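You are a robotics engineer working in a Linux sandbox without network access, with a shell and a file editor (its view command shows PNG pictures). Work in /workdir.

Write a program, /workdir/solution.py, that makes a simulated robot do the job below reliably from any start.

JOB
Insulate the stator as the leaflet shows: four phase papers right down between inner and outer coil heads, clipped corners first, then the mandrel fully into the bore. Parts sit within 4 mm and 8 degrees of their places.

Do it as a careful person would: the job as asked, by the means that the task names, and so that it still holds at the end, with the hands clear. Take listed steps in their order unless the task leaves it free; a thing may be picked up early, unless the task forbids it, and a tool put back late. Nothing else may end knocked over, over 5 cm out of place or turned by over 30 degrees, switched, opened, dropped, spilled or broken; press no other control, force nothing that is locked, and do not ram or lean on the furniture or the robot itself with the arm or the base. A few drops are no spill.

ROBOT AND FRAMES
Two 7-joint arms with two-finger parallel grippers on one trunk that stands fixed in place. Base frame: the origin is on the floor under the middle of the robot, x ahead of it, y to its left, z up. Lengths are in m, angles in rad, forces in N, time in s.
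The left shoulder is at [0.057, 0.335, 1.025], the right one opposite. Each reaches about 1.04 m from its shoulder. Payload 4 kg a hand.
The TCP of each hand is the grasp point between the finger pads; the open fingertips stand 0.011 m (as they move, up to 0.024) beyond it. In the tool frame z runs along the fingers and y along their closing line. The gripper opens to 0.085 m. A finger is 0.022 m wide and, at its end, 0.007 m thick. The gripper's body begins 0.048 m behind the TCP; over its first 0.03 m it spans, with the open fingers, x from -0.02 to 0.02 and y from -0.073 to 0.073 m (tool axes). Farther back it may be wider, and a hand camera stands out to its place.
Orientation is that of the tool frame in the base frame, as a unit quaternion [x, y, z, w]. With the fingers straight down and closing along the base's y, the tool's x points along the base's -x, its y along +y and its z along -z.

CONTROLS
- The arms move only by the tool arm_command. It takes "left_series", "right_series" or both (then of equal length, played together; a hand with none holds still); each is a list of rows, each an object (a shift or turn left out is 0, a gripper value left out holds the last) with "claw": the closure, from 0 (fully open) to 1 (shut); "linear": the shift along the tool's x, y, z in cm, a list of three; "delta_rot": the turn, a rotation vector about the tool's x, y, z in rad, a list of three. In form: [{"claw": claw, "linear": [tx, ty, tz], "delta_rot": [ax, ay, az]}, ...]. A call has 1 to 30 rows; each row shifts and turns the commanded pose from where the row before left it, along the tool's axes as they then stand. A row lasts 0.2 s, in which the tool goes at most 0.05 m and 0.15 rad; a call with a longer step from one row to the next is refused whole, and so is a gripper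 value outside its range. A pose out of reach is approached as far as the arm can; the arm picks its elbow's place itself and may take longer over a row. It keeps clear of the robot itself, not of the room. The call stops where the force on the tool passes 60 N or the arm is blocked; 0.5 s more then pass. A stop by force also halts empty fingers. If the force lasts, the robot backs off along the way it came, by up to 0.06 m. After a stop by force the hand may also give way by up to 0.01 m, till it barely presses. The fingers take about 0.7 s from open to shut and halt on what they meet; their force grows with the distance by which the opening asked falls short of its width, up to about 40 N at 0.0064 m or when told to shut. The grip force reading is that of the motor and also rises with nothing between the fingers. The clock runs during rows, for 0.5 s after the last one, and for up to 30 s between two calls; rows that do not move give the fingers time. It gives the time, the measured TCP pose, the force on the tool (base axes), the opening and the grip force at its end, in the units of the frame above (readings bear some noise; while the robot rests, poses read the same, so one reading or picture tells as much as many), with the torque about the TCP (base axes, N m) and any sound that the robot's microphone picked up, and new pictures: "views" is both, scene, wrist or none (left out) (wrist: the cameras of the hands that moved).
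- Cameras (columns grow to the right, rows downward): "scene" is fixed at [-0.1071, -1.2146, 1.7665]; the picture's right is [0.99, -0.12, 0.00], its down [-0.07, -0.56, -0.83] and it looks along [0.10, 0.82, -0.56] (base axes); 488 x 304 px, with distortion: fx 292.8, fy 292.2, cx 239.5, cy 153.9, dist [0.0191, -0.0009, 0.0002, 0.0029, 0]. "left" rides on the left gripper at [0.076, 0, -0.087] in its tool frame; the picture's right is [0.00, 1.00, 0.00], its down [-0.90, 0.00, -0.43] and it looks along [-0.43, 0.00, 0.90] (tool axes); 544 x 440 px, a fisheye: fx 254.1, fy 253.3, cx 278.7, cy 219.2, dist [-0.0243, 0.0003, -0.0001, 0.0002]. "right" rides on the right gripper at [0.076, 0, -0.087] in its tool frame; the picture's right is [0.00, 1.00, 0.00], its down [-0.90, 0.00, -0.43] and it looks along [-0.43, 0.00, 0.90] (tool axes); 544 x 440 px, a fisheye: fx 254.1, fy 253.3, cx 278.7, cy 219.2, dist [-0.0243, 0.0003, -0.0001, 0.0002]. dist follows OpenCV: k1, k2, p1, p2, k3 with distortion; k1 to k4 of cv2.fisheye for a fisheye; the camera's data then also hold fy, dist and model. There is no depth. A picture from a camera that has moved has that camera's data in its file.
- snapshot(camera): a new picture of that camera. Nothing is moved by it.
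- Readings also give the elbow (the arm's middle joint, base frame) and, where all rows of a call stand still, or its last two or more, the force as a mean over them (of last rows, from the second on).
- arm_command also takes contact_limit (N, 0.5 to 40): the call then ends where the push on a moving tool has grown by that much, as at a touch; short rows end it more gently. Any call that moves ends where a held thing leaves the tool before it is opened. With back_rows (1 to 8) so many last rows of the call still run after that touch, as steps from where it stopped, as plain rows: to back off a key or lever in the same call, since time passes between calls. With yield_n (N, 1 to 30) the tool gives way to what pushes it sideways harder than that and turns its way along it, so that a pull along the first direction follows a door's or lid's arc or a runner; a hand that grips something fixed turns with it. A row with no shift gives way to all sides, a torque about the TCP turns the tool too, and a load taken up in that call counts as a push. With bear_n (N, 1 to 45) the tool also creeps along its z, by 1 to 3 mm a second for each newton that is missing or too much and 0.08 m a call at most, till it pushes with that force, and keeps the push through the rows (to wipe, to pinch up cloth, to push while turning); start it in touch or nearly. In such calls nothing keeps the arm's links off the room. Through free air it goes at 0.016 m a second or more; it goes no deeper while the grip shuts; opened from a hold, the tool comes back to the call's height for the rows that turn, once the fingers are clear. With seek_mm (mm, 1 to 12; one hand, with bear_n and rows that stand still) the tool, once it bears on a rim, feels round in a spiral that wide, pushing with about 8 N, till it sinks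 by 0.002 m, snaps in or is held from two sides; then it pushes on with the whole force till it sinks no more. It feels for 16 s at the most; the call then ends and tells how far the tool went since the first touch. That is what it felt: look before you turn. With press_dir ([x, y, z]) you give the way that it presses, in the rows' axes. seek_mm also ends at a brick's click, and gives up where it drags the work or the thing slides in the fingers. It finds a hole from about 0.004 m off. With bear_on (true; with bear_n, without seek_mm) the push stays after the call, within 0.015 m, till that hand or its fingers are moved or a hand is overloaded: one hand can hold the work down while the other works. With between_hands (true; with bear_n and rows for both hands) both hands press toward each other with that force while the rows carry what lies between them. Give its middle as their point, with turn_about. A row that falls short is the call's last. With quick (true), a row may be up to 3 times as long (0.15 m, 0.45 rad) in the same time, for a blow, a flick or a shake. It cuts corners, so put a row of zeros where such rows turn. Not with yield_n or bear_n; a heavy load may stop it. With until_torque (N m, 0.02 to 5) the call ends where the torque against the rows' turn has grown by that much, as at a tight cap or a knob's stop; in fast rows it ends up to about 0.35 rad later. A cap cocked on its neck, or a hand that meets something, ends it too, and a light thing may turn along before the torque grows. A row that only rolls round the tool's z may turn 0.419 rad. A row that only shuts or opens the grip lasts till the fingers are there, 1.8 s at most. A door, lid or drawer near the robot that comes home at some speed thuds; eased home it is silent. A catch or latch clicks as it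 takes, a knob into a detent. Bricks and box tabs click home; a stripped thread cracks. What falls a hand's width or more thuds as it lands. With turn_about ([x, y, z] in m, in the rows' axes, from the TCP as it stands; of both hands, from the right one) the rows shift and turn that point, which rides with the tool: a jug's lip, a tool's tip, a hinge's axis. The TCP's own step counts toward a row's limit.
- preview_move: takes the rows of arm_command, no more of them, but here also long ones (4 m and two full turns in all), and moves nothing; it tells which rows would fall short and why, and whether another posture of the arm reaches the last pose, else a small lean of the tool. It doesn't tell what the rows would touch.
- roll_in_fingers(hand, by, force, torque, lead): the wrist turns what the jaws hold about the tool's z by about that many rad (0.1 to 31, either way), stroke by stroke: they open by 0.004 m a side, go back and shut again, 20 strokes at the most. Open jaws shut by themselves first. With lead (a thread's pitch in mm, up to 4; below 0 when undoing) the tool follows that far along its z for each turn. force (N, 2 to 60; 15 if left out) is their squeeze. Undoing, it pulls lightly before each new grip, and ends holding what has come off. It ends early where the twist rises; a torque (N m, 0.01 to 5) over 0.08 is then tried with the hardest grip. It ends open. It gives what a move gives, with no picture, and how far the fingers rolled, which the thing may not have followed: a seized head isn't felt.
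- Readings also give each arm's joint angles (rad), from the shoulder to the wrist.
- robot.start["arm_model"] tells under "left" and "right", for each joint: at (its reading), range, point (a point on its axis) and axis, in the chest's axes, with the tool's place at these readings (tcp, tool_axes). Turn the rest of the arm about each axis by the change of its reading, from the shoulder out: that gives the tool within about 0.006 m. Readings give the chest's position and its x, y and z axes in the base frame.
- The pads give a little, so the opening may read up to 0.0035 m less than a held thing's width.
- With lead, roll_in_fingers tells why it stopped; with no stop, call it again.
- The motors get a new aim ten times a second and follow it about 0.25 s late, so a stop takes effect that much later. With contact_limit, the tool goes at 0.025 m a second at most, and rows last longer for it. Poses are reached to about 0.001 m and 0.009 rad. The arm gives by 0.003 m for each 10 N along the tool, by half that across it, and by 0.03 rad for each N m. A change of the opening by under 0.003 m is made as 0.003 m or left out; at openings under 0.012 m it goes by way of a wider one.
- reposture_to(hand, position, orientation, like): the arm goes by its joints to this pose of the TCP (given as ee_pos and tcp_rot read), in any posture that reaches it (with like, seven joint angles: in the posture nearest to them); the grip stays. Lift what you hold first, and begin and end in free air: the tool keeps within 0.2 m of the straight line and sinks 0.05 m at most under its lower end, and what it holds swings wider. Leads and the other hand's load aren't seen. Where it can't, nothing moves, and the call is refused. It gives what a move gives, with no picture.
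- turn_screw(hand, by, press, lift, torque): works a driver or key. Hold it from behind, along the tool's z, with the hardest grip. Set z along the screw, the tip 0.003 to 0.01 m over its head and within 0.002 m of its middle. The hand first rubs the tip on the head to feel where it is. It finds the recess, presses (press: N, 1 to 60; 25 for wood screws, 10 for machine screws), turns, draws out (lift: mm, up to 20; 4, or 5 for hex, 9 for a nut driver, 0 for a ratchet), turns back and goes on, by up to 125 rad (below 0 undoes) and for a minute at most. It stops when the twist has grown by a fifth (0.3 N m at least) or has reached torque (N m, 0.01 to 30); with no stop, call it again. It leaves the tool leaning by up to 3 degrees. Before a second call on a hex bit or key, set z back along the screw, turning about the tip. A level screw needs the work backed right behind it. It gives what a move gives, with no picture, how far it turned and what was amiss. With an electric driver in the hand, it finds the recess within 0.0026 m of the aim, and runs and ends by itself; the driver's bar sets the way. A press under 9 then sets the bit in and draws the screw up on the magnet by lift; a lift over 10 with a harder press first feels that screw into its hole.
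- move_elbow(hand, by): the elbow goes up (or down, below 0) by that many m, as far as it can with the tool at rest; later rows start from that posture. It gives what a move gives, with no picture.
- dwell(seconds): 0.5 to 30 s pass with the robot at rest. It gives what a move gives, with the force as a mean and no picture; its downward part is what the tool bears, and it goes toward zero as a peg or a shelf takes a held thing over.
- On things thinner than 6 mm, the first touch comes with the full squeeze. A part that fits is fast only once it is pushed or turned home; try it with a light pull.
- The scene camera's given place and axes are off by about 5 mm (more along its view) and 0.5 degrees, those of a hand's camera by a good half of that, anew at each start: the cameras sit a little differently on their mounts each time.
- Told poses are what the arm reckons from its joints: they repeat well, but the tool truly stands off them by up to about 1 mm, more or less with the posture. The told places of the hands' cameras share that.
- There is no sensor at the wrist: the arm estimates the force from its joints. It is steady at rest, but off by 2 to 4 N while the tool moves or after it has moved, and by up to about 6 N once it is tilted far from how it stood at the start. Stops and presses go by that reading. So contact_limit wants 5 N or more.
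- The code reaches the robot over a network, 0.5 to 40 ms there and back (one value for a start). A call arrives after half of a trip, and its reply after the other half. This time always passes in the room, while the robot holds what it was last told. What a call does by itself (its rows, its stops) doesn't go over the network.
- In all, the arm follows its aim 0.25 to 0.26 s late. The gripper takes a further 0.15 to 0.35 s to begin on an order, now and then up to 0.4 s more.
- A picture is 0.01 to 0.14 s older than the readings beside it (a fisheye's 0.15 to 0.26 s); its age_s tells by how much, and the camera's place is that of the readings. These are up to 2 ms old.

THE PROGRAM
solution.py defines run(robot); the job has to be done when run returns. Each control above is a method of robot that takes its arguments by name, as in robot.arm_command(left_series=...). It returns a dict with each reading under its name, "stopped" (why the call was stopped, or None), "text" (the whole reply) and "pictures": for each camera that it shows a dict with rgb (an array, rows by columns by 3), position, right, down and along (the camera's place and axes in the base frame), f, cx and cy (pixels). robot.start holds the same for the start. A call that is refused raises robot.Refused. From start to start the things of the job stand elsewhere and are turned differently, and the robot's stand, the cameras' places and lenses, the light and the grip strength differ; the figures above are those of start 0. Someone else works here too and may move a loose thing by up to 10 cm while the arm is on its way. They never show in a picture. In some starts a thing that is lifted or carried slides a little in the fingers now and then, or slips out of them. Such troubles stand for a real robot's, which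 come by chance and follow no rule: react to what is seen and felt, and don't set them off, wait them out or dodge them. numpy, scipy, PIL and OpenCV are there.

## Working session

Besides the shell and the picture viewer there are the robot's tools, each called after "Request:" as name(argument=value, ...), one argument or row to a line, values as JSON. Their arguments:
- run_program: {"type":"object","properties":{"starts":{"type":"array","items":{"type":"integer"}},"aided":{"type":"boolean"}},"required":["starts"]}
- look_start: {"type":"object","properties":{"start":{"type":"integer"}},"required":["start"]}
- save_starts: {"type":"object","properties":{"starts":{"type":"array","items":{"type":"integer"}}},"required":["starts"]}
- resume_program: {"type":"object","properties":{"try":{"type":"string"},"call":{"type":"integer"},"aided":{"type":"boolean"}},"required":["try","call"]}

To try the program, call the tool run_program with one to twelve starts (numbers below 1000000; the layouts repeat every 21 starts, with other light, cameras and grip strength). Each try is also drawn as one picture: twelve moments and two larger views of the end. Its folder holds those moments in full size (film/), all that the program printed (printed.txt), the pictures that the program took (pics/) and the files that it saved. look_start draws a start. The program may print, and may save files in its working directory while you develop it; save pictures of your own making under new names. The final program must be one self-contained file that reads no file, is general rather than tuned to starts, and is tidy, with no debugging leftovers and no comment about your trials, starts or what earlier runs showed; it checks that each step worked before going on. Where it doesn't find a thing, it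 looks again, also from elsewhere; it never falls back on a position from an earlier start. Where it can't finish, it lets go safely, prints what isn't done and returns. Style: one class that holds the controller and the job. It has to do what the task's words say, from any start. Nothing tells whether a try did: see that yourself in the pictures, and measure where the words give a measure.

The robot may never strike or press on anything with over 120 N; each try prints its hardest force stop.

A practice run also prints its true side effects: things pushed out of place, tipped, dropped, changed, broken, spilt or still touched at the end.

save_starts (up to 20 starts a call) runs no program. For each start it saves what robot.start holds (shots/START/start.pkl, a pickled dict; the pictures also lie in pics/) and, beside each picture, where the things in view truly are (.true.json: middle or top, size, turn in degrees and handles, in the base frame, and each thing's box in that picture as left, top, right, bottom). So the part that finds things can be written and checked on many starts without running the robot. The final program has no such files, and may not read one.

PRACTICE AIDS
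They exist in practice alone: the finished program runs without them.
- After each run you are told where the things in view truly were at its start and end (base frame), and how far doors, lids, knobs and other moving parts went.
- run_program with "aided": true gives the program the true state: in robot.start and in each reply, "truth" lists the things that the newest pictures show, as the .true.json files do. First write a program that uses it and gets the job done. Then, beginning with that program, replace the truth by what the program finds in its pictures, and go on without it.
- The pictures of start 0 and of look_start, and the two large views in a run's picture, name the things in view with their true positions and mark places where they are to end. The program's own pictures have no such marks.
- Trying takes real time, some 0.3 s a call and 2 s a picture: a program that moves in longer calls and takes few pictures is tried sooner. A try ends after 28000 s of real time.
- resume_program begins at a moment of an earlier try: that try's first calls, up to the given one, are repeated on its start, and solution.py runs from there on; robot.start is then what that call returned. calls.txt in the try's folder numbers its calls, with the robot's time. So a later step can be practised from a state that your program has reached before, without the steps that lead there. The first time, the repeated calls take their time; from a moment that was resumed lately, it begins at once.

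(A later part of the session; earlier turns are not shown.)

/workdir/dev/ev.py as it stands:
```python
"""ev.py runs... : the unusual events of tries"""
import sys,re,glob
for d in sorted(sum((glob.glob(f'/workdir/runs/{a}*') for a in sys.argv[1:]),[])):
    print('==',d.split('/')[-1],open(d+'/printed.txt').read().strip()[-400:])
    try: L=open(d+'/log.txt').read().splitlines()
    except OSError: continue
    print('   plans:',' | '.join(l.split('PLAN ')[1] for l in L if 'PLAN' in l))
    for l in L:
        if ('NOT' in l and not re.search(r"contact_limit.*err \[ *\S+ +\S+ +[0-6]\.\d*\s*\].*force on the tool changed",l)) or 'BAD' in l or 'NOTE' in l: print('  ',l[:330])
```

```bash
cd /workdir && cat src/c_vision.py | head -c 29000
```

```text
    # ---------------------------------------------------------------- pictures

    def view_of(self, hand, picture):
        """A hand camera's picture with its geometry and a mask of what the grippers leave clear."""
        told = np.eye(4)
        told[:3] = np.transpose([picture[key] for key in ("right", "down", "along", "position")])
        rgb = cv2.GaussianBlur(picture["rgb"].astype(np.float32), (0, 0), 0.7)
        view = SimpleNamespace(hand=hand, rgb=rgb, told=told, tool=self.pose(hand), drift=np.zeros(3),
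                               focal=np.array([picture["f"], picture["fy"]]), dist=picture["dist"],
                               centre=np.array([picture["cx"], picture["cy"]]))
        view.eye = self.eye_of(view, self.belief, view.drift)
        pieces = [self.gripper_pieces(side) for side in HANDS if side == hand or side == self.active]
        gripper = self.draw(view, np.concatenate(pieces), (0, 0), rgb.shape[1::-1])
        rows, columns = np.indices(gripper.shape)
        inside = np.hypot(columns - view.centre[0], rows - view.centre[1]) < 1.03 * view.focal[0]
        view.clear = (inside & (gripper == 0) & (rows < 360)).astype(np.float32)
        return view

    def look(self, hand):
        self.state = self.robot.dwell(seconds=0.5)
        return self.view_of(hand, self.robot.snapshot(camera=hand)["pictures"][hand])

    def eye_of(self, view, belief, drift):
        """The camera's pose, corrected for its mount and for the arm's error in this posture."""
        mount = belief[3:].reshape(2, 6)[HANDS.index(view.hand)]
        return self.frame(drift) @ view.told @ self.frame(mount[:3], mount[3:])

    @staticmethod
    def project(view, points):
        ray = (points - view.eye[:3, 3]) @ view.eye[:3, :3]
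        off = np.hypot(ray[..., 0], ray[..., 1]) + 1e-12
        angle = np.arctan2(off, ray[..., 2])
        bent = angle * np.polyval([*view.dist[3::-1], 1], angle ** 2)
        return ray[..., :2] * (bent / off)[..., None] * view.focal + view.centre

    @staticmethod
    def sample(image, pixels):
        pixels = pixels.astype(np.float32)
        return cv2.remap(image, pixels[..., 0], pixels[..., 1], cv2.INTER_LINEAR)

    def draw(self, view, pieces, corner, size):
        """How much of each pixel in a window the convex pieces cover."""
        canvas = np.zeros((4 * size[1], 4 * size[0]), np.uint8)
        for piece in self.project(view, pieces):
            points = np.round(((piece - corner) * 4 + 1.5) * 16).astype(np.int32)
            cv2.fillConvexPoly(canvas, cv2.convexHull(points), 255, cv2.LINE_8, 4)
        return cv2.resize(canvas, tuple(size), interpolation=cv2.INTER_AREA).astype(np.float32) / 255

    # ---------------------------------------------------------------- finding things

    def spot(self, view, mask, height, template, around, reach, yaws=(0.0,), cell=0.003, count=3):
        """Slide a flat template over a colour mask mapped onto a level; give the best scores and poses."""
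        steps = np.arange(-reach, reach, cell)
        x, y = np.meshgrid(around[0] + steps, around[1] + steps, indexing="ij")
        pixels = self.project(view, np.stack([x, y, np.full_like(x, height)], -1))
        clear = self.sample(view.clear, pixels)
        seen = self.sample(mask.astype(np.float32), pixels) * clear
        near = np.arange(-int(0.12 / cell), int(0.12 / cell) + 1) * cell
        u, v = np.meshgrid(near, near, indexing="ij")

        def share(zone):
            kernel = (zone / zone.sum()).astype(np.float32)
            part, whole = (cv2.filter2D(layer, -1, kernel, borderType=cv2.BORDER_CONSTANT) for layer in (seen, clear))
            return part / np.maximum(whole, 0.7)

        zones = (template(u * np.cos(yaw) + v * np.sin(yaw), v * np.cos(yaw) - u * np.sin(yaw)) for yaw in yaws)
        scores = np.array([share(inside) - share(outside) for inside, outside in zones])
        peaks = []
        for _ in range(count):
            turn, *at = np.unravel_index(scores.argmax(), scores.shape)
            peaks.append((scores.max(), self.upright(x[tuple(at)], y[tuple(at)], 0, yaws[turn])))
            scores[:, np.hypot(x - x[tuple(at)], y - y[tuple(at)]) < 0.24 / count] = 0
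        return peaks

    def match(self, views, mix, pieces, pose, pivot, spread, scales=(4, 2, 1)):
        """Shift and turn a part about pivot until its drawn outline agrees with the pictures.

        spread tells how far it may plausibly lie off along and about the pivot's axes. The result
        holds the pose, the part's contrast to its background and the likeness (at most 1).
        """
        free = np.flatnonzero(spread)
        spread = np.array(spread, float)[free]
        steps = np.where(free < 3, 0.0005, 0.015)

        def moved(values):
            change = np.zeros(6)
            change[free] = values
            return pivot @ self.frame(change[:3], change[3:]) @ inv(pivot) @ pose

        values = np.zeros(len(free))
        contrast = 0.0
        for scale in scales:
            windows = [self.window(view, mix, self.placed(moved(values), pieces), scale) for view in views]
            windows = [window for window in windows if window]
            if not windows:
                return SimpleNamespace(pose=pose, contrast=0.0, likeness=0.0)
            seen = np.concatenate([window.seen for window in windows])

            def drawn(at):
                return np.concatenate([window.draw(self.placed(moved(at), pieces)) for window in windows])

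            for _ in range(8):
                model = drawn(values)
                contrast = seen @ model / (model @ model + 1e-6)
                slopes = [(drawn(values + step) - drawn(values - step)) / (2 * step.sum())
                          for step in np.diag(steps)]
                slopes = np.transpose([max(contrast, 10.0) * slope for slope in slopes] + [model])
                rest = seen - contrast * model
                trust = 1 / (np.mean(rest ** 2) * 12 * (1 + scale ** 2) + 1e-6)
                prior = np.r_[spread ** -2, 1e-6]
                change = np.linalg.solve(trust * slopes.T @ slopes + np.diag(prior),
                                         trust * slopes.T @ rest - prior * np.r_[values, 0])[:-1]
                values += change
                if np.all(np.abs(change) < 0.1 * scale * steps):
                    break
        pairs = [(window.seen, window.draw(self.placed(moved(values), pieces))) for window in windows]
        likeness = np.mean([seen @ model / (norm(seen) * norm(model) + 1e-6) for seen, model in pairs])
        return SimpleNamespace(pose=moved(values), contrast=contrast, likeness=likeness)

    def window(self, view, mix, pieces, scale):
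        """The band-passed pixels around a part's outline, and a way to draw the part just so."""
        pixels = self.project(view, pieces).reshape(-1, 2)
        low = np.maximum(pixels.min(0) - 7 * scale - 4, 0).astype(int)
        high = np.minimum(pixels.max(0) + 7 * scale + 4, view.clear.shape[::-1]).astype(int)
        if np.any(high - low < 8):
            return None
        box = np.s_[low[1]:high[1], low[0]:high[0]]
        clear = view.clear[box]
        cover = (self.draw(view, pieces, low, high - low) > 0.2).astype(np.uint8)
        brush = cv2.getStructuringElement(cv2.MORPH_ELLIPSE, (6 * scale + 5,) * 2)
        used = (cv2.morphologyEx(cover, cv2.MORPH_GRADIENT, brush) > 0) & (clear > 0)
        if np.sum(cover * clear) < 15 or not used.any():
            return None
        widths = (0.7 * scale, 2.5 * scale + 1)
        weights = [cv2.GaussianBlur(clear, (0, 0), width)[used] for width in widths]

        def band(image):
            fine, coarse = (cv2.GaussianBlur(image * clear, (0, 0), width)[used] / weight
                            for width, weight in zip(widths, weights))
            return (fine - coarse).astype(float)

        def draw(at):
            return band(cv2.GaussianBlur(self.draw(view, at, low, high - low), (0, 0), 1.1))

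        return SimpleNamespace(seen=band(view.rgb[box] @ np.float32(mix)), draw=draw)

    def gripper_pieces(self, hand):
        """A gripper as it stands now, as convex pieces with a margin."""
        half = self.state[hand + "_width"] / 2
        tip = FINGER_TIP + 0.002 - 7 * half ** 2
        finger = itertools.product((half - 0.002, half + 0.011), (-0.045, tip))
        link = (half + 0.01, -0.055), (half + 0.034, tip - 0.047), (0.08, -0.065), (0.02, -0.08)
        body = itertools.product((0, 0.05), (-0.05, -0.08))
        side = np.array([[(x, y, z) for y, z in outline for x in (-0.014, 0.014)]
                         for outline in (finger, link, body)])
        return self.placed(self.pose(hand), np.r_[side, side * (1, -1, 1)])

    def paper_pieces(self, hidden=0.0):
        """A paper as convex pieces, without so much of its lower part."""
        clip = PAPER_CLIP / PAPER_RADIUS
        angles = np.r_[-PAPER_SPAN, np.linspace(clip - PAPER_SPAN, PAPER_SPAN - clip, 9), PAPER_SPAN]
        lower = np.maximum(np.r_[PAPER_CLIP, np.zeros(9), PAPER_CLIP], hidden)
        ribs = np.stack([self.polar(PAPER_RADIUS + side, angles, z)
                         for side in (-0.0004, 0.0004) for z in (lower, PAPER_HEIGHT)], 1)
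        return np.concatenate([ribs[:-1], ribs[1:]], 1)

    def mandrel_pieces(self, hidden):
        """The mandrel as convex pieces, without so much of its lower part and its chamfers."""
        angles = np.linspace(0, 2 * np.pi, 48, endpoint=False)
        steps = [(radius - 0.001, max(low, hidden), top - 0.001) for radius, low, top in MANDREL_STEPS if top > hidden]
        return np.array([np.concatenate([self.polar(radius, angles, z) for z in ends]) for radius, *ends in steps])

    @staticmethod
    def holder_pieces():
        cuts = np.linspace(-HOLDER_HALF[0], HOLDER_HALF[0], 5)
        return np.array([list(itertools.product(ends, (-HOLDER_HALF[1], 0, HOLDER_HALF[1]),
                                                (HOLDER_TOP - 0.005, HOLDER_TOP)))
                         for ends in zip(cuts, cuts[1:])])

    def spot_stator(self, view, around, reach, cell=0.003):
        """The ring of copper coil heads."""
        def ring(u, v):
            radius = np.hypot(u, v)
            return abs(radius - 0.049) < 0.008, (radius < 0.028) | (abs(radius - 0.076) < 0.006)

        red, green, _ = view.rgb.transpose(2, 0, 1)
        return self.spot(view, (red > 1.55 * green) & (red > 40), COIL_TOP - 0.003, ring, around, reach,
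                         cell=cell)[0]

    def spot_holder(self, view):
        """The wooden holder or None. It is taken to face the way it did before."""
        def board(u, v):
            beyond = np.maximum(abs(u) - HOLDER_HALF[0], abs(v) - HOLDER_HALF[1])
            return beyond < -0.002, abs(beyond - 0.01) < 0.007

        red, green, blue = view.rgb.transpose(2, 0, 1)
        wood = (red > 1.1 * green) & (red < 1.7 * green) & (blue < 0.75 * red) & (red > 25)
        facing = 0.0 if self.holder is None else self.turn_of(self.holder)[2]
        yaws = facing + np.radians(np.arange(-90, 90, 6))
        for score, rough in self.spot(view, wood, HOLDER_TOP, board, self.belief, 0.48, yaws, 0.004):
            fit = self.match([view], WOOD_MIX, self.holder_pieces(), rough, rough, (0.01, 0.01, 0, 0, 0, 0.1), (3, 1))
            if score * fit.likeness > 0.55:
                return fit.pose
        return None

    def spot_papers(self, view):
        """Note the holder, and the papers in it where the picture shows more of them than are known."""
        found = self.spot_holder(view)
        if found is not None:
            self.holder = found
            for holder in (found, found @ self.frame(turn=np.pi * UP)):
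                papers = [self.match_standing(view, holder @ self.frame((x, 0, HOLDER_TOP))) for x in HOLDER_SLOTS]
                papers = [paper for paper in papers if paper is not None
                          and all(self.apart(paper @ PAPER_MIDDLE, other)[0] > 0.01 for other in self.mistaken)]
                if len(papers) > len(self.papers):
                    self.holder, self.papers = holder, papers

    def spot_mandrel(self, view):
        """The cream mandrel standing or lying on the bench, or None."""
        def disc(u, v):
            radius = np.hypot(u, v)
            return radius < 0.042, abs(radius - 0.068) < 0.008

        red, green, blue = view.rgb.transpose(2, 0, 1)
        cream = (red > 1.04 * green) & (red < 1.33 * green) & (blue < 0.8 * red) & (red > 70)
        for score, rough in self.spot(view, cream, BENCH + 0.055, disc, self.belief, 0.45):
            lying = [self.toppled(rough[:3, 3], yaw) for yaw in np.radians(range(0, 360, 45))]
            for least, poses in ((0.55, [self.raised(rough, BENCH)]), (0.7, lying)):
                if score > least:
                    mandrel = self.match_mandrel([view], poses, rough, (0.01, 0.01, 0, 0, 0, 0.3))
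                    if mandrel is not None:
                        return mandrel
        return None

    @staticmethod
    def surround(paper):
        """The height of what flanks a standing paper: nothing, the holder's ribs or the coil heads."""
        return BENCH if paper[2, 3] < BENCH + 0.005 else RIB_TOP if paper[2, 3] < RIB_TOP + 0.005 else COIL_TOP

    def match_standing(self, view, pose):
        """The paper that stands near this pose, or None."""
        middle = self.frame((PAPER_RADIUS, 0, 0))
        fit = self.match([view], PAPER_MIX, self.paper_pieces(self.surround(pose) - pose[2, 3]), pose, pose @ middle,
                         (0.002, 0.002, 0, 0, 0, 0.03), (3, 2, 1))
        near = self.apart(pose @ middle, fit.pose @ middle)[0] < 0.008
        return fit.pose if near and fit.contrast > 20 and fit.likeness > 0.7 else None

    def match_in_gap(self, views, gap):
        """The paper that stands in this gap, right down or higher, or None. Only a view of its face proves it."""
        def fitted(views):
            return max((self.match(views, PAPER_MIX, self.paper_pieces(0.0145 - lift), self.raised(seat, lift), seat,
                                   (0.0005, 0.0007, 0, 0, 0, 0.05), (3, 1))
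                        for lift in (0, 0.008, 0.016)), key=lambda fit: fit.likeness)

        seat = self.seat(gap)
        rays = [self.placed(inv(seat), view.eye[:3, 3]) - (PAPER_RADIUS, 0, PAPER_HEIGHT) for view in views]
        proofs = (fitted([view]) for view, ray in zip(views, rays) if abs(ray[0]) > 0.2 * norm(ray))
        return fitted(views).pose if any(fit.contrast > 30 and fit.likeness > 0.65 for fit in proofs) else None

    def spot_strays(self, view, around, reach):
        """Places where a paper may lie, with scores: small bright patches that are bluer than the stator's plate."""
        def patch(u, v):
            radius = np.hypot(u, v)
            return radius < 0.013, abs(radius - 0.042) < 0.006

        red, green, blue = (view.rgb / self.grey.get(view.hand, 128)).transpose(2, 0, 1)
        paper = (blue > 1.09 * red) & (blue > green) & (blue > 0.5)
        peaks = [(score, pose[:3, 3] + (BENCH + 0.008) * UP)
                 for score, pose in self.spot(view, paper, BENCH + 0.008, patch, around, reach, count=6)]
        return [(score, place) for score, place in peaks if score > 0.3 and not self.hidden(place, view.eye[:3, 3])
                and BENCH_EDGE < self.placed(inv(self.stator), place)[0] < LEAFLET_FOOT]

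    def match_stray(self, views, place):
        """The paper that lies, leans or stands near this place, or None."""
        def fitted(pose, scales):
            fit = self.match(views, PAPER_MIX, self.paper_pieces(), pose, self.frame((pose @ PAPER_MIDDLE)[:3, 3]),
                             (0.008, 0.008, 0.008, 0.25, 0.25, 0.25), scales)
            points = self.placed(fit.pose, self.paper_pieces()).reshape(-1, 3)
            fit.sunk = np.max(self.relief(points, -0.003) - points[:, 2])
            return fit

        def merit(fit):
            return fit.likeness - 20 * max(fit.sunk - 0.001, 0)

        starts = [self.frame(place, yaw * UP) @ self.frame(turn=(0, pitch, 0)) @ inv(PAPER_MIDDLE)
                  for yaw in np.radians(np.arange(0, 360, 45)) for pitch in (np.pi / 2, 0, -np.pi / 2)]
        rough = max((fitted(pose, (4,)) for pose in starts), key=lambda fit: fit.likeness).pose
        twins = [rough @ PAPER_MIDDLE @ self.frame(turn=turn) @ inv(PAPER_MIDDLE) for turn in np.pi * np.eye(4, 3)]
        fit = max((fitted(pose, (3, 2, 1)) for pose in twins), key=merit)
        return self.raised(fit.pose, np.clip(fit.sunk, 0, 0.003)) if fit.contrast > 20 and fit.likeness > 0.65 else None

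    def in_bore(self, mandrel):
        return norm(mandrel[:2, 3] - self.belief[:2]) < BORE_RADIUS and mandrel[2, 3] < COIL_TOP

    def match_mandrel(self, views, poses, pivot, spread):
        """The mandrel near one of these poses, or None. In the bore only its knob and its collar's top show."""
        mix, hidden = (YELLOW_MIX, 0.061) if self.in_bore(poses[0]) else (CREAM_MIX, 0)
        fit = max((self.match(views, mix, self.mandrel_pieces(hidden), pose, pivot, spread) for pose in poses),
                  key=lambda fit: fit.likeness)
        return fit.pose if fit.contrast > 10 and fit.likeness > 0.58 else None

    # ---------------------------------------------------------------- measuring the stator

    def stator_marks(self, eye):
        """Edges and lines of the stator that show from eye, in its own frame.

        Each set is (colour mix, is it a line, points, points next along it, points on its bright side).
        """
        def radius_at(points, z):
            crossing = points + (eye - points) * ((z - points[:, 2]) / (eye[2] - points[:, 2]))[:, None]
            return norm(crossing[:, :2], axis=1)

        def coil_outline(angles):
            outward = eye[0] * np.cos(angles) + eye[1] * np.sin(angles) - 0.0589
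            across, up = 0.002 * (eye[2] - 0.8561), -0.008 * outward
            length = np.hypot(across, up)
            return self.polar(0.0589 + 0.002 * across / length, angles, 0.8561 + 0.008 * up / length)

        def shown(mix, line, points, along, bright, visible):
            return mix, line, points[visible], along[visible], bright[visible]

        quarters = np.arange(4)[:, None] * np.pi / 2
        a = np.radians(np.arange(0, 360, 4.0))
        rim = self.polar(PLATE_RADIUS, a, PLATE_TOP)
        marks = [shown(GREY_MIX, False, rim, self.polar(PLATE_RADIUS, a + 0.01, PLATE_TOP),
                       self.polar(PLATE_RADIUS - 0.007, a, PLATE_TOP),
                       np.min([radius_at(rim, z) for z in (0.775, 0.81, CORE_TOP, COIL_TOP)], 0) > 0.07)]
        a = (quarters + np.radians(np.r_[-32:-13:3, 14:33:3])).ravel()
        marks.append(shown(COPPER_MIX, False, coil_outline(a), coil_outline(a + 0.01),
                           self.polar(0.0589, a, 0.8561), radius_at(coil_outline(a), 0.864) > 0.053))
        a, z = (grid.ravel() for grid in np.meshgrid(np.radians(np.arange(7.5, 360, 15)),
                                                     (0.838, 0.832, 0.826, 0.818)))
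        slots = self.polar(BORE_RADIUS, a, z)
        facing = (BORE_RADIUS - eye[0] * np.cos(a) - eye[1] * np.sin(a)) / norm(eye - slots, axis=1)
        marks.append(shown(YELLOW_MIX, True, slots, slots + 0.001 * UP, self.polar(BORE_RADIUS, a + 0.02, z),
                           (radius_at(slots, COIL_TOP) < BORE_RADIUS) & (facing > 0.2)))
        for side in (1, -1):
            a, r = (grid.ravel() for grid in np.meshgrid(quarters + np.pi / 4 + side * 0.1775,
                                                         (0.053, 0.055, 0.057)))
            marks.append((YELLOW_MIX, False, self.polar(r, a, COIL_TOP), self.polar(r + 0.001, a, COIL_TOP),
                          self.polar(r, a - side * 0.02, COIL_TOP)))
        return marks

    def trace(self, view, mix, line, points, along, bright, reach):
        """Search across each mark for its edge or line; give directions, offsets and weights."""
        at = self.project(view, points)
        tangent = self.project(view, along) - at
        tangent /= norm(tangent, axis=1)[:, None]
        normal = tangent[:, ::-1] * (-1, 1)
        normal *= np.sign(np.sum((self.project(view, bright) - at) * normal, 1))[:, None]
        reach = min(reach, 4) if line else reach
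        steps = np.arange(-reach - 3, reach + 3.01, 0.5)
        image = view.rgb @ np.float32(mix)
        profile = np.mean([self.sample(image, (at + k * tangent)[:, None] + normal[:, None] * steps[:, None])
                           for k in (-1, 0, 1)], 0)
        answer = (-20 * gaussian_filter1d(profile, 3, order=2) if line
                  else 4 * gaussian_filter1d(profile, 1.6, order=1))[:, 5:-5]
        steps, each = steps[5:-5], np.arange(len(at))
        best = (answer * np.exp(-0.5 * (steps / reach) ** 2))[:, 1:-1].argmax(1) + 1
        climb = np.sign(answer[each, best + 1] - answer[each, best - 1]).astype(int)
        best = np.clip(best + climb * (answer[each, best + climb] > answer[each, best]), 1, len(steps) - 2)
        before, peak, after = (answer[each, best + k] for k in (-1, 0, 1))
        offset = steps[best] + 0.25 * (before - after) / np.minimum(before - 2 * peak + after, -1e-6)
        found = (peak >= before) & (peak >= after) & (peak > 3)
        found &= self.sample(view.clear, at[None])[0] > 0.99
        return normal, offset * found, found * np.clip(peak / 15, 0, 1)

    def measure_stator(self, view, seen_at=None):
        """Refine the stator's pose, the camera's mount and the view's drift; tell whether it fitted."""
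        def pixels(values, points):
            view.eye = self.eye_of(view, values[:15], values[15:])
            return self.project(view, self.placed(self.upright(*values[:2], 0, values[2]), points))

        prior = np.zeros((18, 18))
        prior[:15, :15], prior[15:, 15:] = self.firmness, np.eye(3) / 0.0006 ** 2
        expected = np.r_[self.belief, 0, 0, 0]
        values = expected.copy()
        if seen_at is not None:
            values[15:17] = self.belief[:2] - seen_at[:2, 3]
        for reach in (8, 6, 4, 3, 2.5, 2.5):
            stator = self.upright(*values[:2], 0, values[2])
            view.eye = self.eye_of(view, values[:15], values[15:])
            marks = [mark for mark in self.stator_marks((inv(stator) @ view.eye)[:3, 3]) if len(mark[2])]
            traces = [self.trace(view, mix, line, *(self.placed(stator, p) for p in sets), reach)
                      for mix, line, *sets in marks]
            normal, offset, weight = (np.concatenate(part) for part in zip(*traces))
            points = np.concatenate([mark[2] for mark in marks])
            now = pixels(values, points)
            slopes = np.transpose([np.sum((pixels(values + step, points) - now) * normal, 1) / 1e-5
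                                   for step in 1e-5 * np.eye(18)])
            change = np.zeros(18)
            for _ in range(8):
                trust = weight / (1 + ((offset - slopes @ change) / max(0.6, reach / 4)) ** 2)
                firmness = slopes.T @ (slopes * trust[:, None]) + prior
                change = np.linalg.solve(firmness, slopes.T @ (trust * offset) + prior @ (expected - values))
            values += change
        agreeing = np.sum((weight > 0) & (abs(offset) < 0.8))
        fitted = agreeing > max(35, 0.5 * np.sum(weight > 0))
        if fitted:
            self.belief, view.drift = values[:15], values[15:]
            self.firmness = inv(inv(firmness)[:15, :15])
        view.eye = self.eye_of(view, self.belief, view.drift)
        return fitted

    def stator_yaw(self, views):
        """The tapes on the coil heads give the yaw within a quarter turn; the three clamps settle it."""
        angles = np.radians(np.arange(0, 360, 1.0))

        def profile(view, centre, mix, radii, z):
            points = self.placed(centre, self.polar(np.array(radii)[:, None], angles, z))
            return self.sample(view.rgb @ np.float32(mix), self.project(view, points)).mean(0)

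        tapes = sum(profile(view, centre, YELLOW_MIX, (0.052, 0.054, 0.056), COIL_TOP) for view, centre in views)
        tapes = np.convolve(np.tile(tapes.reshape(4, 90).sum(0), 3), np.ones(21), "same")[90:180]
        yaw = int(tapes.argmax()) - 45
        plate = sum(profile(view, centre, GREY_MIX, (0.08, 0.085, 0.09), PLATE_TOP + 0.006) for view, centre in views)
        plate = np.convolve(np.tile(plate.reshape(3, 120).sum(0), 3), np.ones(11), "same")[120:240]
        return np.radians(min(yaw + 90 * np.arange(-1, 3), key=lambda at: plate[(at + 180) % 120]))
```

```bash
cd /workdir && cat dev/wrap.py; cat dev/evs.sh dev/lg.sh; cat dev/lib.py; ls runs | tail -30
```

```text
# ======================= development wrapper (not part of the final program) =======================
import pickle, traceback
np.set_printoptions(suppress=True, linewidth=200, precision=4, legacy="1.25")


LOG = open('log.txt', 'w')


class Recorder:
    def __init__(s, robot):
        s._r = robot; s.start = robot.start; s.Refused = robot.Refused; s.log = [('start', {}, s.pack(robot.start))]; s.truth = robot.start.get('truth', [])
    def pack(s, r):
        r = dict(r); r['pictures'] = {k: dict(p, rgb=cv2.imencode('.jpg', p['rgb'], [cv2.IMWRITE_JPEG_QUALITY, 97, cv2.IMWRITE_JPEG_SAMPLING_FACTOR, 0x111111])[1].tobytes()) for k, p in r.get('pictures', {}).items() if k != 'scene'}
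        return r
    def __getattr__(s, name):
        def call(**kw):
            r = getattr(s._r, name)(**kw); s.log.append((name, kw, s.pack(r))); s.truth = r.get('truth', s.truth)
            return r
        return call


class Dev(StatorJob):
    count = 0
    def say(s, *a): print('%3d %6.1f' % (len(s.robot.log) - 1, s.state['time_s']), *a, file=LOG, flush=True)
    def play(s, hand, path, **o):
        ok = super().play(hand, path, **o); here = s.pose(hand)
        if not ok or o or len(path) > 8:
            s.say('play', hand, len(path), o or '', 'ok' if ok else 'NOT', path[-1][:3, 3].round(3), 'err', ((here - path[-1])[:3, 3] * 1000).round(1), round(s.apart(here, path[-1])[1], 3), s.state[hand + '_ft_force'], s.state[hand + '_width'],
                  np.round(s.posture(hand, path[-1]), 2), np.round(s.state[hand + '_joint angles'], 1), (s.state['stopped'] or '')[:150])
        return ok
    def open_to(s, hand, w):
        super().open_to(hand, w)
        if w == 0: s.say('shut', s.state[hand + '_width'], s.state[hand + '_grasp_force'], s.state[hand + '_ft_force'], s.state['stopped'] or '')
    def measure_stator(s, view, *a):
        ok = super().measure_stator(view, *a)
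        s.say('stator', 'ok' if ok else 'BAD', s.belief[:2], round(np.degrees(s.belief[2]), 2), 'cam', (s.belief[3:].reshape(2, 6)[HANDS.index(view.hand)] * 1000).round(1), 'drift', (view.drift * 1000).round(1))
        return ok
    def spot(s, view, mask, height, template, *a, **k):
        r = super().spot(view, mask, height, template, *a, **k)
        s.say('spot', template.__name__, [(round(float(a), 2), b[:2, 3].round(3).tolist()) for a, b in r if a > 0.3])
        return r
    def match(s, views, mix, pieces, pose, pivot, spread, *a):
        f = super().match(views, mix, pieces, pose, pivot, spread, *a)
        if getattr(s, 'quiet', False): s.last.append(f.likeness); return f
        name, mid = {PAPER_MIX: ('curved', (0.0467, 0, 0.018)), WOOD_MIX: ('holder', (0, 0, 0.752)), CREAM_MIX: ('mandrel', (0, 0, 0.0535)), YELLOW_MIX: ('mandrel', (0, 0, 0.0535))}[mix]
        c = s.placed(f.pose, mid); d = inv(pivot) @ f.pose @ inv(pose) @ pivot
        T = sorted((t for t in s.robot.truth if name in t['name']), key=lambda t: norm(c - t['centre']))
        yaw = np.degrees(np.arctan2(f.pose[1, 0], f.pose[0, 0]))
        if f.likeness > 0.55 or pose[2, 3] > 0.76 or name == 'mandrel': s.say('match', name, c, 'yaw %.1f tilt %.1f' % (yaw, np.degrees(np.arccos(min(1, f.pose[2, 2])))), 'c %d l %.2f' % (f.contrast, f.likeness), 'moved', (d[:3, 3] * 1000).round(1), np.degrees(s.turn_of(d)).round(1),
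              *(('TRUE-est', ((T[0]['centre'] - c) * 1000).round(1), T[0]['yaw'], T[0]['tilt']) if T else ()))
        s.fits += [(v.call, s.project(v, s.placed(f.pose, pieces)).astype(np.float32)) for v in views if f.likeness > 0.5]
        return f
    def faulty_gap(s, gaps):
        r = super().faulty_gap(gaps); s.say('NOTE inspect failed' if r else 'INSPECT', r or list(gaps), len(s.papers)); return r
    def unwind(s, hand, tool):
        j = s.state[hand + '_joint angles']; super().unwind(hand, tool)
        s.say('unwind' if tool[2, 3] > 1.1 else 'NOTE unwind', hand, tool[:3, 3].round(2), np.round(s.posture(hand, tool), 1), np.round(j, 1), '->', np.round(s.state[hand + '_joint angles'], 1), np.round(s.apart(tool, s.pose(hand)), 3))
    def inspect_bore(s):
        r = super().inspect_bore(); s.say('INSPECT' if s.seated(r) else 'NOTE inspect failed', 'bore'); return r
    def view_of(s, hand, p):
        v = super().view_of(hand, p); v.call = (len(s.robot.log) - 1, hand); return v
    def plan_paper(s, gap):
        r = super().plan_paper(gap); g = r[2]
        s.say('PLAN', gap, r[0], r[1], 'lean %.0f at %.0f' % (np.degrees(np.arccos(-g[2, 2])), np.degrees(np.arctan2(g[1, 3], g[0, 3]))))
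        return r
    def plan_scoop(s, paper, grips, tips):
        r = super().plan_scoop(paper, grips, tips); g = r[2]
        if len(tips) > 1:
            s.say('NOTE stray', (paper @ PAPER_MIDDLE)[:3, 3], 'up', paper[2, :3].round(2), 'yaw %.0f' % np.degrees(np.arctan2(paper[1, 2], paper[0, 2])))
            s.cases = getattr(s, 'cases', []) + [(paper, s.holder, s.mandrel, s.belief.copy(), 'left')]
            if r[1]: s.say('NOTE scoop %.1f' % r[0], r[1], 'tip', (s.placed(g, (0, 0, FINGER_TIP)) * 1000).round(), 'dir', g[:3, 2].round(1), 'serve %.0f' % s.serving_cost(r[1], g, 'left'), 'z', r[3][1][:3, 2].round(1), 'push', ((r[3][3] - r[3][1])[:3, 3] * 1000).round())
        return r
    def regard_held_paper(s, hand, grip):
        g, d = super().regard_held_paper(hand, grip); e = (inv(g) @ PAPER_MIDDLE - inv(grip) @ PAPER_MIDDLE)[:3, 3]
        if norm(e) > 0.003: s.say('NOTE grip off', (1000 * e).round(), 'lean %.0f tip %.1f' % (np.degrees(np.arccos(-g[2, 2])), 1000 * s.fingertip_height(g)))
        return g, d
    def nudge(s, paper):
        super().nudge(paper); s.say('NOTE nudged to', s.strays[0])

    def shift_paper(s, hand, grip, gap):
        a = s.pose(hand); d = (s.seat(gap) @ grip - a)[:3, 3]; super().shift_paper(hand, grip, gap); s.say('NOTE shift', gap, (1000 * d).round(1))

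    def lay_down(s, *a):
        super().lay_down(*a); s.say('NOTE laid', s.strays[:1])
    def match_stray(s, views, place):
        s.quiet = True; s.last = []; r = super().match_stray(views, place); s.quiet = False
        s.say('stray fit', place, np.round(s.last[-4:], 2))
        if r is not None:
            c = (r @ PAPER_MIDDLE)[:3, 3]; T = sorted((t for t in s.robot.truth if 'curved' in t['name']), key=lambda t: norm(c - t['centre']))
            if T: s.say('   TRUE-est', ((T[0]['centre'] - c) * 1000).round(1), T[0]['tilt'])
            s.fits += [(v.call, s.project(v, s.placed(r, s.paper_pieces())).astype(np.float32)) for v in views]
        return r
    def plan_mandrel(s, goal):
        r = super().plan_mandrel(goal); s.say('PLAN mandrel' if s.mandrel[2, 2] > 0.5 else 'NOTE toppled', r[0], 'lean %.0f' % np.degrees(np.arcsin(r[1][2, 0]))); return r


def verdict(job, rec):
    T = {}
    for t in rec.truth: T.setdefault(t['name'], []).append(t)
    P = [t for t in rec.truth if 'curved' in t['name']]; out = []
    near = np.round(job.belief[:2], 2) - job.belief[:2]; shift = np.r_[near * (norm(near) < 0.003), 0]
    for gap in GAPS:
        c = job.placed(job.seat(gap), (0.0467, 0, 0.018)) + shift
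        out.append(round(1000 * min([norm(c - t['centre']) for t in P] + [0.099]), 1))
    M = [t for t in rec.truth if 'mandrel' in t['name']]
    return 'ERR %s %s' % (out, round(1000 * norm(np.r_[job.belief[:2], 0.8695] + shift - M[0]['centre']), 1) if M else '?')


def run(robot):
    rec = Recorder(robot); job = Dev(rec); job.fits = []
    try:
        job.run()
    except Exception:
        print(traceback.format_exc())
    print(verdict(job, rec), 'todo', job.todo, 'time', job.state['time_s'], 'calls', len(rec.log))
    pickle.dump(dict(log=rec.log, fits=job.fits, belief=job.belief, cases=getattr(job, 'cases', [])), open('record.pkl', 'wb'))
#!/bin/sh
python3 /workdir/dev/ev.py "$@" | grep -v plans | sed -E "s/ +/ /g; s/ \[[^]]*\] \[[^]]*\] (stopped|$)/ \1/; s/\{'contact_limit': ([0-9]+)\}/cl\1/; s/stopped in row ([0-9]+) \([a-z]+ hand\): the/r\1/; s/NOTE //; s/^ ([0-9]+) [0-9.]+/\1/; s/ z \[.*push.*//; s/force on the tool changed.*/touch/; s/; the commanded.*//" | cut -c1-${W:-170}
#!/bin/sh
# lg.sh run from to : compact log lines
awk -v a=$2 -v b=$3 '$1>=a && $1<=b' /workdir/runs/$1/log.txt | sed -E "s/ +/ /g; s/ \[[^]]*\] \[[^]]*\] (stopped|$)/ \1/; s/\{'contact_limit': ([0-9]+)\}/cl\1/; s/stopped in row ([0-9]+) \([a-z]+ hand\): the/r\1/" | cut -c1-${4:-170}
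import sys,pickle,time,types,glob,re
exec(''.join(open(f'/workdir/src/{n}.py').read() for n in ('a_head','b_motion','c_vision','d_job')))
np.set_printoptions(suppress=True,linewidth=200,precision=4,legacy='1.25')
def unpack(r):
    r=dict(r); r['pictures']={k:dict(p,rgb=cv2.imdecode(np.frombuffer(p['rgb'],np.uint8),1)) for k,p in r['pictures'].items()}; return r
class Rec:
    def __init__(s,name):
        s.dir=glob.glob(f'/workdir/runs/{name}')[0] if not name.startswith('/') else name
        d=pickle.load(open(s.dir+'/record.pkl','rb')); s.log=d['log']; s.fits=d['fits']
        s.job=StatorJob(types.SimpleNamespace(start=unpack(s.log[0][2]))); s.job.belief=d['belief']
        s.shots=[i for i,l in enumerate(s.log) if l[0]=='snapshot']
    def view(s,call,hand=None):
        r=unpack(s.log[call][2]); hand=hand or s.log[call][1]['camera']; s.job.state=s.log[max(call-1,0)][2]
        v=s.job.view_of(hand,r['pictures'][hand]); v.truth=r.get('truth',[]); v.raw=r['pictures'][hand]['rgb']; v.call=call; return v
    def shown(s,call,sc=1,crop=None,fits=True):
        v=s.view(call); return outline(v,[q for (c,h),q in s.fits if c==call and fits],sc,crop,'%s:%d'%(s.dir.split('/')[-1],call))
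def outline(v,polys,sc=1,crop=None,text=''):
    im=cv2.resize(v.raw[...,::-1],None,fx=sc,fy=sc,interpolation=cv2.INTER_CUBIC)
    for P in polys:
        m=np.zeros(im.shape[:2],np.uint8)
        for q in P: cv2.fillConvexPoly(m,cv2.convexHull(np.round(((q+.5)*sc-.5)*16).astype(np.int32)),255,8,4)
        cv2.drawContours(im,cv2.findContours(m,cv2.RETR_LIST,cv2.CHAIN_APPROX_NONE)[0],-1,(0,255,0),1)
    if crop: im=im[int(crop[1]*sc):int(crop[3]*sc),int(crop[0]*sc):int(crop[2]*sc)].copy()
    cv2.putText(im,text,(4,14),0,0.45,(0,255,255),1); return im
def sheet(ims,cols,out='/workdir/pics/a.png'):
    H=max(i.shape[0] for i in ims);W=max(i.shape[1] for i in ims)
    ims=[np.pad(i,((0,H-i.shape[0]),(0,W-i.shape[1]),(0,0))) for i in ims]
    while len(ims)%cols: ims.append(np.zeros_like(ims[0]))
    cv2.imwrite(out,np.vstack([np.hstack(ims[i:i+cols]) for i in range(0,len(ims),cols)]))
040_start68
040_start71
040_start72
040_start78
041_start73
041_start74
041_start75
041_start89
042_start200
042_start201
042_start202
042_start203
042_start204
042_start205
042_start206
042_start207
042_start208
042_start209
043_start210
043_start211
043_start212
043_start213
043_start214
043_start215
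043_start216
043_start217
043_start218
043_start219
043_start220
043_start225
```

```bash
cd /workdir && grep -n "holder\|spot board\|PLAN\|NOTE\|INSPECT" runs/043_start213/log.txt | sed -E 's/ +/ /g' | cut -c1-190 | head -60; cat runs/043_start213/printed.txt
```

```text
5: 4 15.7 spot board [(0.76, [0.563, -0.292]), (0.69, [0.667, 0.184]), (0.6, [0.791, -0.548])]
6: 4 15.7 match holder [0.672 0.1849 0.752 ] yaw 29.4 tilt 0.0 c 45 l 0.77 moved [ 4.8 -1.7 0. ] [ 0. 0. -0.6]
7: 4 15.7 spot board [(0.71, [0.967, 0.04]), (0.63, [0.667, -0.096]), (0.6, [0.923, -0.272])]
20: 20 36.2 spot board [(0.76, [0.671, 0.185]), (0.74, [0.403, -0.087]), (0.67, [0.967, 0.017])]
21: 20 36.2 match holder [0.6756 0.1878 0.752 ] yaw 29.2 tilt 0.0 c 65 l 0.86 moved [ 5.4 -0.4 0. ] [ 0. 0. -0.8] TRUE-est [-0.6 1.2 0. ] 29.0 0
27: 20 36.2 PLAN near left 1 lean 15 at -5
61: 66 112.7 INSPECT ['near'] 3
62: 66 112.7 PLAN right left 0 lean 20 at -17
83: 94 154.5 INSPECT ['right'] 2
84: 94 154.5 PLAN far left 1 lean 35 at 15
106:124 196.6 INSPECT ['far'] 1
107:124 196.6 PLAN left left 0 lean 20 at 7
131:142 223.4 NOTE inspect failed left 0
132:146 227.6 spot board [(0.95, [0.67, 0.185]), (0.86, [0.534, -0.291]), (0.46, [0.722, -0.199])]
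133:146 227.6 match holder [0.6686 0.1862 0.752 ] yaw 28.8 tilt 0.0 c 59 l 0.98 moved [-0.5 1.4 0. ] [ 0. 0. -0.4] TRUE-est [1.4 0.8 0. ] 29.0 0
136:150 232.3 spot board [(0.97, [0.67, 0.185]), (0.71, [0.51, -0.311]), (0.56, [0.666, -0.175])]
137:150 232.3 match holder [0.6694 0.1857 0.752 ] yaw 28.8 tilt 0.0 c 57 l 0.97 moved [-0.1 0.6 0. ] [ 0. 0. -0.1] TRUE-est [0.6 1.3 0. ] 29.0 0
140:154 236.9 spot board [(0.87, [0.666, 0.185]), (0.8, [0.538, -0.287]), (0.4, [0.578, -0.215])]
141:154 236.9 match holder [0.668 0.185 0.752] yaw 28.8 tilt 0.0 c 62 l 0.96 moved [ 1.9 -1.4 0. ] [0. 0. 0.] TRUE-est [2. 2. 0.] 29.0 0
145:158 242.9 spot board [(0.81, [0.67, 0.177]), (0.66, [0.946, -0.255]), (0.57, [0.774, -0.019])]
146:158 242.9 match holder [0.6713 0.184 0.752 ] yaw 27.8 tilt 0.0 c 51 l 0.81 moved [4.6 5.1 0. ] [ 0. 0. -1.]
158:170 264.9 spot board [(0.95, [0.67, 0.185]), (0.85, [0.534, -0.291]), (0.5, [0.678, -0.211])]
159:170 264.9 match holder [0.6688 0.1863 0.752 ] yaw 28.8 tilt 0.0 c 64 l 0.98 moved [-0.4 1.3 0. ] [0. 0. 1.] TRUE-est [1.2 0.7 0. ] 29.0 0
162:174 269.1 spot board [(0.96, [0.674, 0.185]), (0.72, [0.514, -0.307]), (0.58, [0.626, -0.155])]
163:174 269.1 match holder [0.6697 0.1859 0.752 ] yaw 28.7 tilt 0.0 c 59 l 0.97 moved [-3.2 2.6 0. ] [ 0. 0. -0.1] TRUE-est [0.3 1.1 0. ] 29.0 0
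166:178 273.7 spot board [(0.87, [0.666, 0.185]), (0.77, [0.538, -0.283]), (0.38, [0.582, -0.215])]
167:178 273.7 match holder [0.6681 0.1848 0.752 ] yaw 28.8 tilt 0.0 c 64 l 0.96 moved [ 1.9 -1.5 0. ] [0. 0. 0.1] TRUE-est [1.9 2.2 0. ] 29.0 0
171:182 279.7 spot board [(0.81, [0.67, 0.177]), (0.66, [0.942, -0.255]), (0.56, [0.778, -0.019])]
172:182 279.7 match holder [0.6714 0.1841 0.752 ] yaw 28.1 tilt 0.0 c 41 l 0.80 moved [4.7 5.2 0. ] [ 0. 0. -0.6]
187:198 311.2 spot board [(0.97, [0.67, 0.185]), (0.38, [0.598, 0.149]), (0.33, [0.742, 0.221])]
188:198 311.2 match holder [0.6689 0.1858 0.752 ] yaw 28.8 tilt 0.0 c 63 l 0.97 moved [-0.4 0.9 0. ] [0. 0. 0.6] TRUE-est [1.1 1.2 0. ] 29.0 0
191:202 321.2 spot board [(0.95, [0.67, 0.185]), (0.85, [0.534, -0.291]), (0.47, [0.726, -0.199])]
192:202 321.2 match holder [0.6684 0.186 0.752 ] yaw 28.8 tilt 0.0 c 61 l 0.97 moved [-0.8 1.3 0. ] [0. 0. 0.1] TRUE-est [1.6 1. 0. ] 29.0 0
195:206 325.2 spot board [(0.97, [0.67, 0.185]), (0.72, [0.514, -0.307]), (0.55, [0.63, -0.163])]
196:206 325.2 match holder [0.6693 0.1858 0.752 ] yaw 28.7 tilt 0.0 c 57 l 0.97 moved [-0.1 0.7 0. ] [ 0. 0. -0.1] TRUE-est [0.7 1.2 0. ] 29.0 0
199:210 330.0 spot board [(0.87, [0.666, 0.185]), (0.79, [0.538, -0.283]), (0.37, [0.594, 0.149])]
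200:210 330.0 match holder [0.668 0.185 0.752] yaw 28.7 tilt 0.0 c 68 l 0.97 moved [ 1.8 -1.3 0. ] [0. 0. 0.] TRUE-est [2. 2. 0.] 29.0 0
204:214 336.0 spot board [(0.81, [0.67, 0.177]), (0.68, [0.942, -0.255]), (0.57, [0.774, -0.023])]
205:214 336.0 match holder [0.6712 0.1845 0.752 ] yaw 27.8 tilt 0.0 c 46 l 0.80 moved [4.7 5.6 0. ] [ 0. 0. -0.9]
221:234 373.3 spot board [(0.95, [0.67, 0.185]), (0.85, [0.534, -0.291]), (0.51, [0.722, -0.199])]
222:234 373.3 match holder [0.6686 0.186 0.752 ] yaw 28.8 tilt 0.0 c 64 l 0.98 moved [-0.6 1.2 0. ] [0. 0. 1.] TRUE-est [1.4 1. 0. ] 29.0 0
225:238 377.3 spot board [(0.98, [0.67, 0.185]), (0.71, [0.51, -0.311]), (0.54, [0.666, -0.175])]
226:238 377.3 match holder [0.6694 0.1859 0.752 ] yaw 28.7 tilt 0.0 c 54 l 0.97 moved [0. 0.7 0. ] [ 0. 0. -0.1] TRUE-est [0.6 1.1 0. ] 29.0 0
229:242 381.9 spot board [(0.87, [0.666, 0.185]), (0.78, [0.538, -0.283]), (0.37, [0.594, 0.149])]
230:242 381.9 match holder [0.6679 0.185 0.752 ] yaw 28.7 tilt 0.0 c 62 l 0.96 moved [ 1.8 -1.3 0. ] [0. 0. 0.] TRUE-est [2.1 2. 0. ] 29.0 0
234:246 386.6 spot board [(0.81, [0.67, 0.181]), (0.65, [0.946, -0.255]), (0.56, [0.774, -0.019])]
235:246 386.6 match holder [0.6714 0.1849 0.752 ] yaw 27.9 tilt 0.0 c 45 l 0.80 moved [3.2 2.4 0. ] [ 0. 0. -0.8]
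250:262 418.6 spot board [(0.98, [0.67, 0.185]), (0.37, [0.598, 0.149]), (0.33, [0.742, 0.221])]
251:262 418.6 match holder [0.6692 0.1859 0.752 ] yaw 28.7 tilt 0.0 c 55 l 0.96 moved [-0.2 0.8 0. ] [0. 0. 0.8] TRUE-est [0.8 1.1 0. ] 29.0 0
254:266 428.3 spot board [(0.95, [0.67, 0.185]), (0.84, [0.534, -0.291]), (0.5, [0.726, -0.199])]
255:266 428.3 match holder [0.6686 0.186 0.752 ] yaw 28.8 tilt 0.0 c 64 l 0.97 moved [-0.7 1.2 0. ] [0. 0. 0.1] TRUE-est [1.4 1. 0. ] 29.0 0
258:270 432.3 spot board [(0.97, [0.67, 0.185]), (0.72, [0.514, -0.307]), (0.53, [0.666, -0.175])]
259:270 432.3 match holder [0.6694 0.1861 0.752 ] yaw 28.7 tilt 0.0 c 56 l 0.97 moved [0.1 0.9 0. ] [ 0. 0. -0.1] TRUE-est [0.6 0.9 0. ] 29.0 0
262:274 437.1 spot board [(0.87, [0.666, 0.185]), (0.79, [0.538, -0.287]), (0.39, [0.582, -0.219])]
263:274 437.1 match holder [0.6681 0.1852 0.752 ] yaw 28.7 tilt 0.0 c 64 l 0.96 moved [ 2. -1.2 0. ] [0. 0. 0.] TRUE-est [1.9 1.8 0. ] 29.0 0
267:278 441.9 spot board [(0.81, [0.67, 0.177]), (0.66, [0.942, -0.255]), (0.57, [0.774, -0.019])]
268:278 441.9 match holder [0.6711 0.184 0.752 ] yaw 28.1 tilt 0.0 c 47 l 0.81 moved [4.5 5.3 0. ] [ 0. 0. -0.6]
283:294 473.4 spot board [(0.98, [0.67, 0.185]), (0.38, [0.598, 0.149]), (0.33, [0.742, 0.221])]
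284:294 473.4 match holder [0.6689 0.1862 0.752 ] yaw 28.7 tilt 0.0 c 56 l 0.96 moved [-0.3 1.2 0. ] [0. 0. 0.6] TRUE-est [1.1 0.8 0. ] 29.0 0
287:298 483.1 spot board [(0.95, [0.67, 0.185]), (0.85, [0.534, -0.291]), (0.46, [0.726, -0.203])]
Stopped: no paper could be put into the left gap. Not put in: the paper of the left gap, the mandrel.
ERR [0.3, 0.3, 1.9, 66.3] 232.4 todo ['left', 'mandrel'] time 1459.7 calls 864
```

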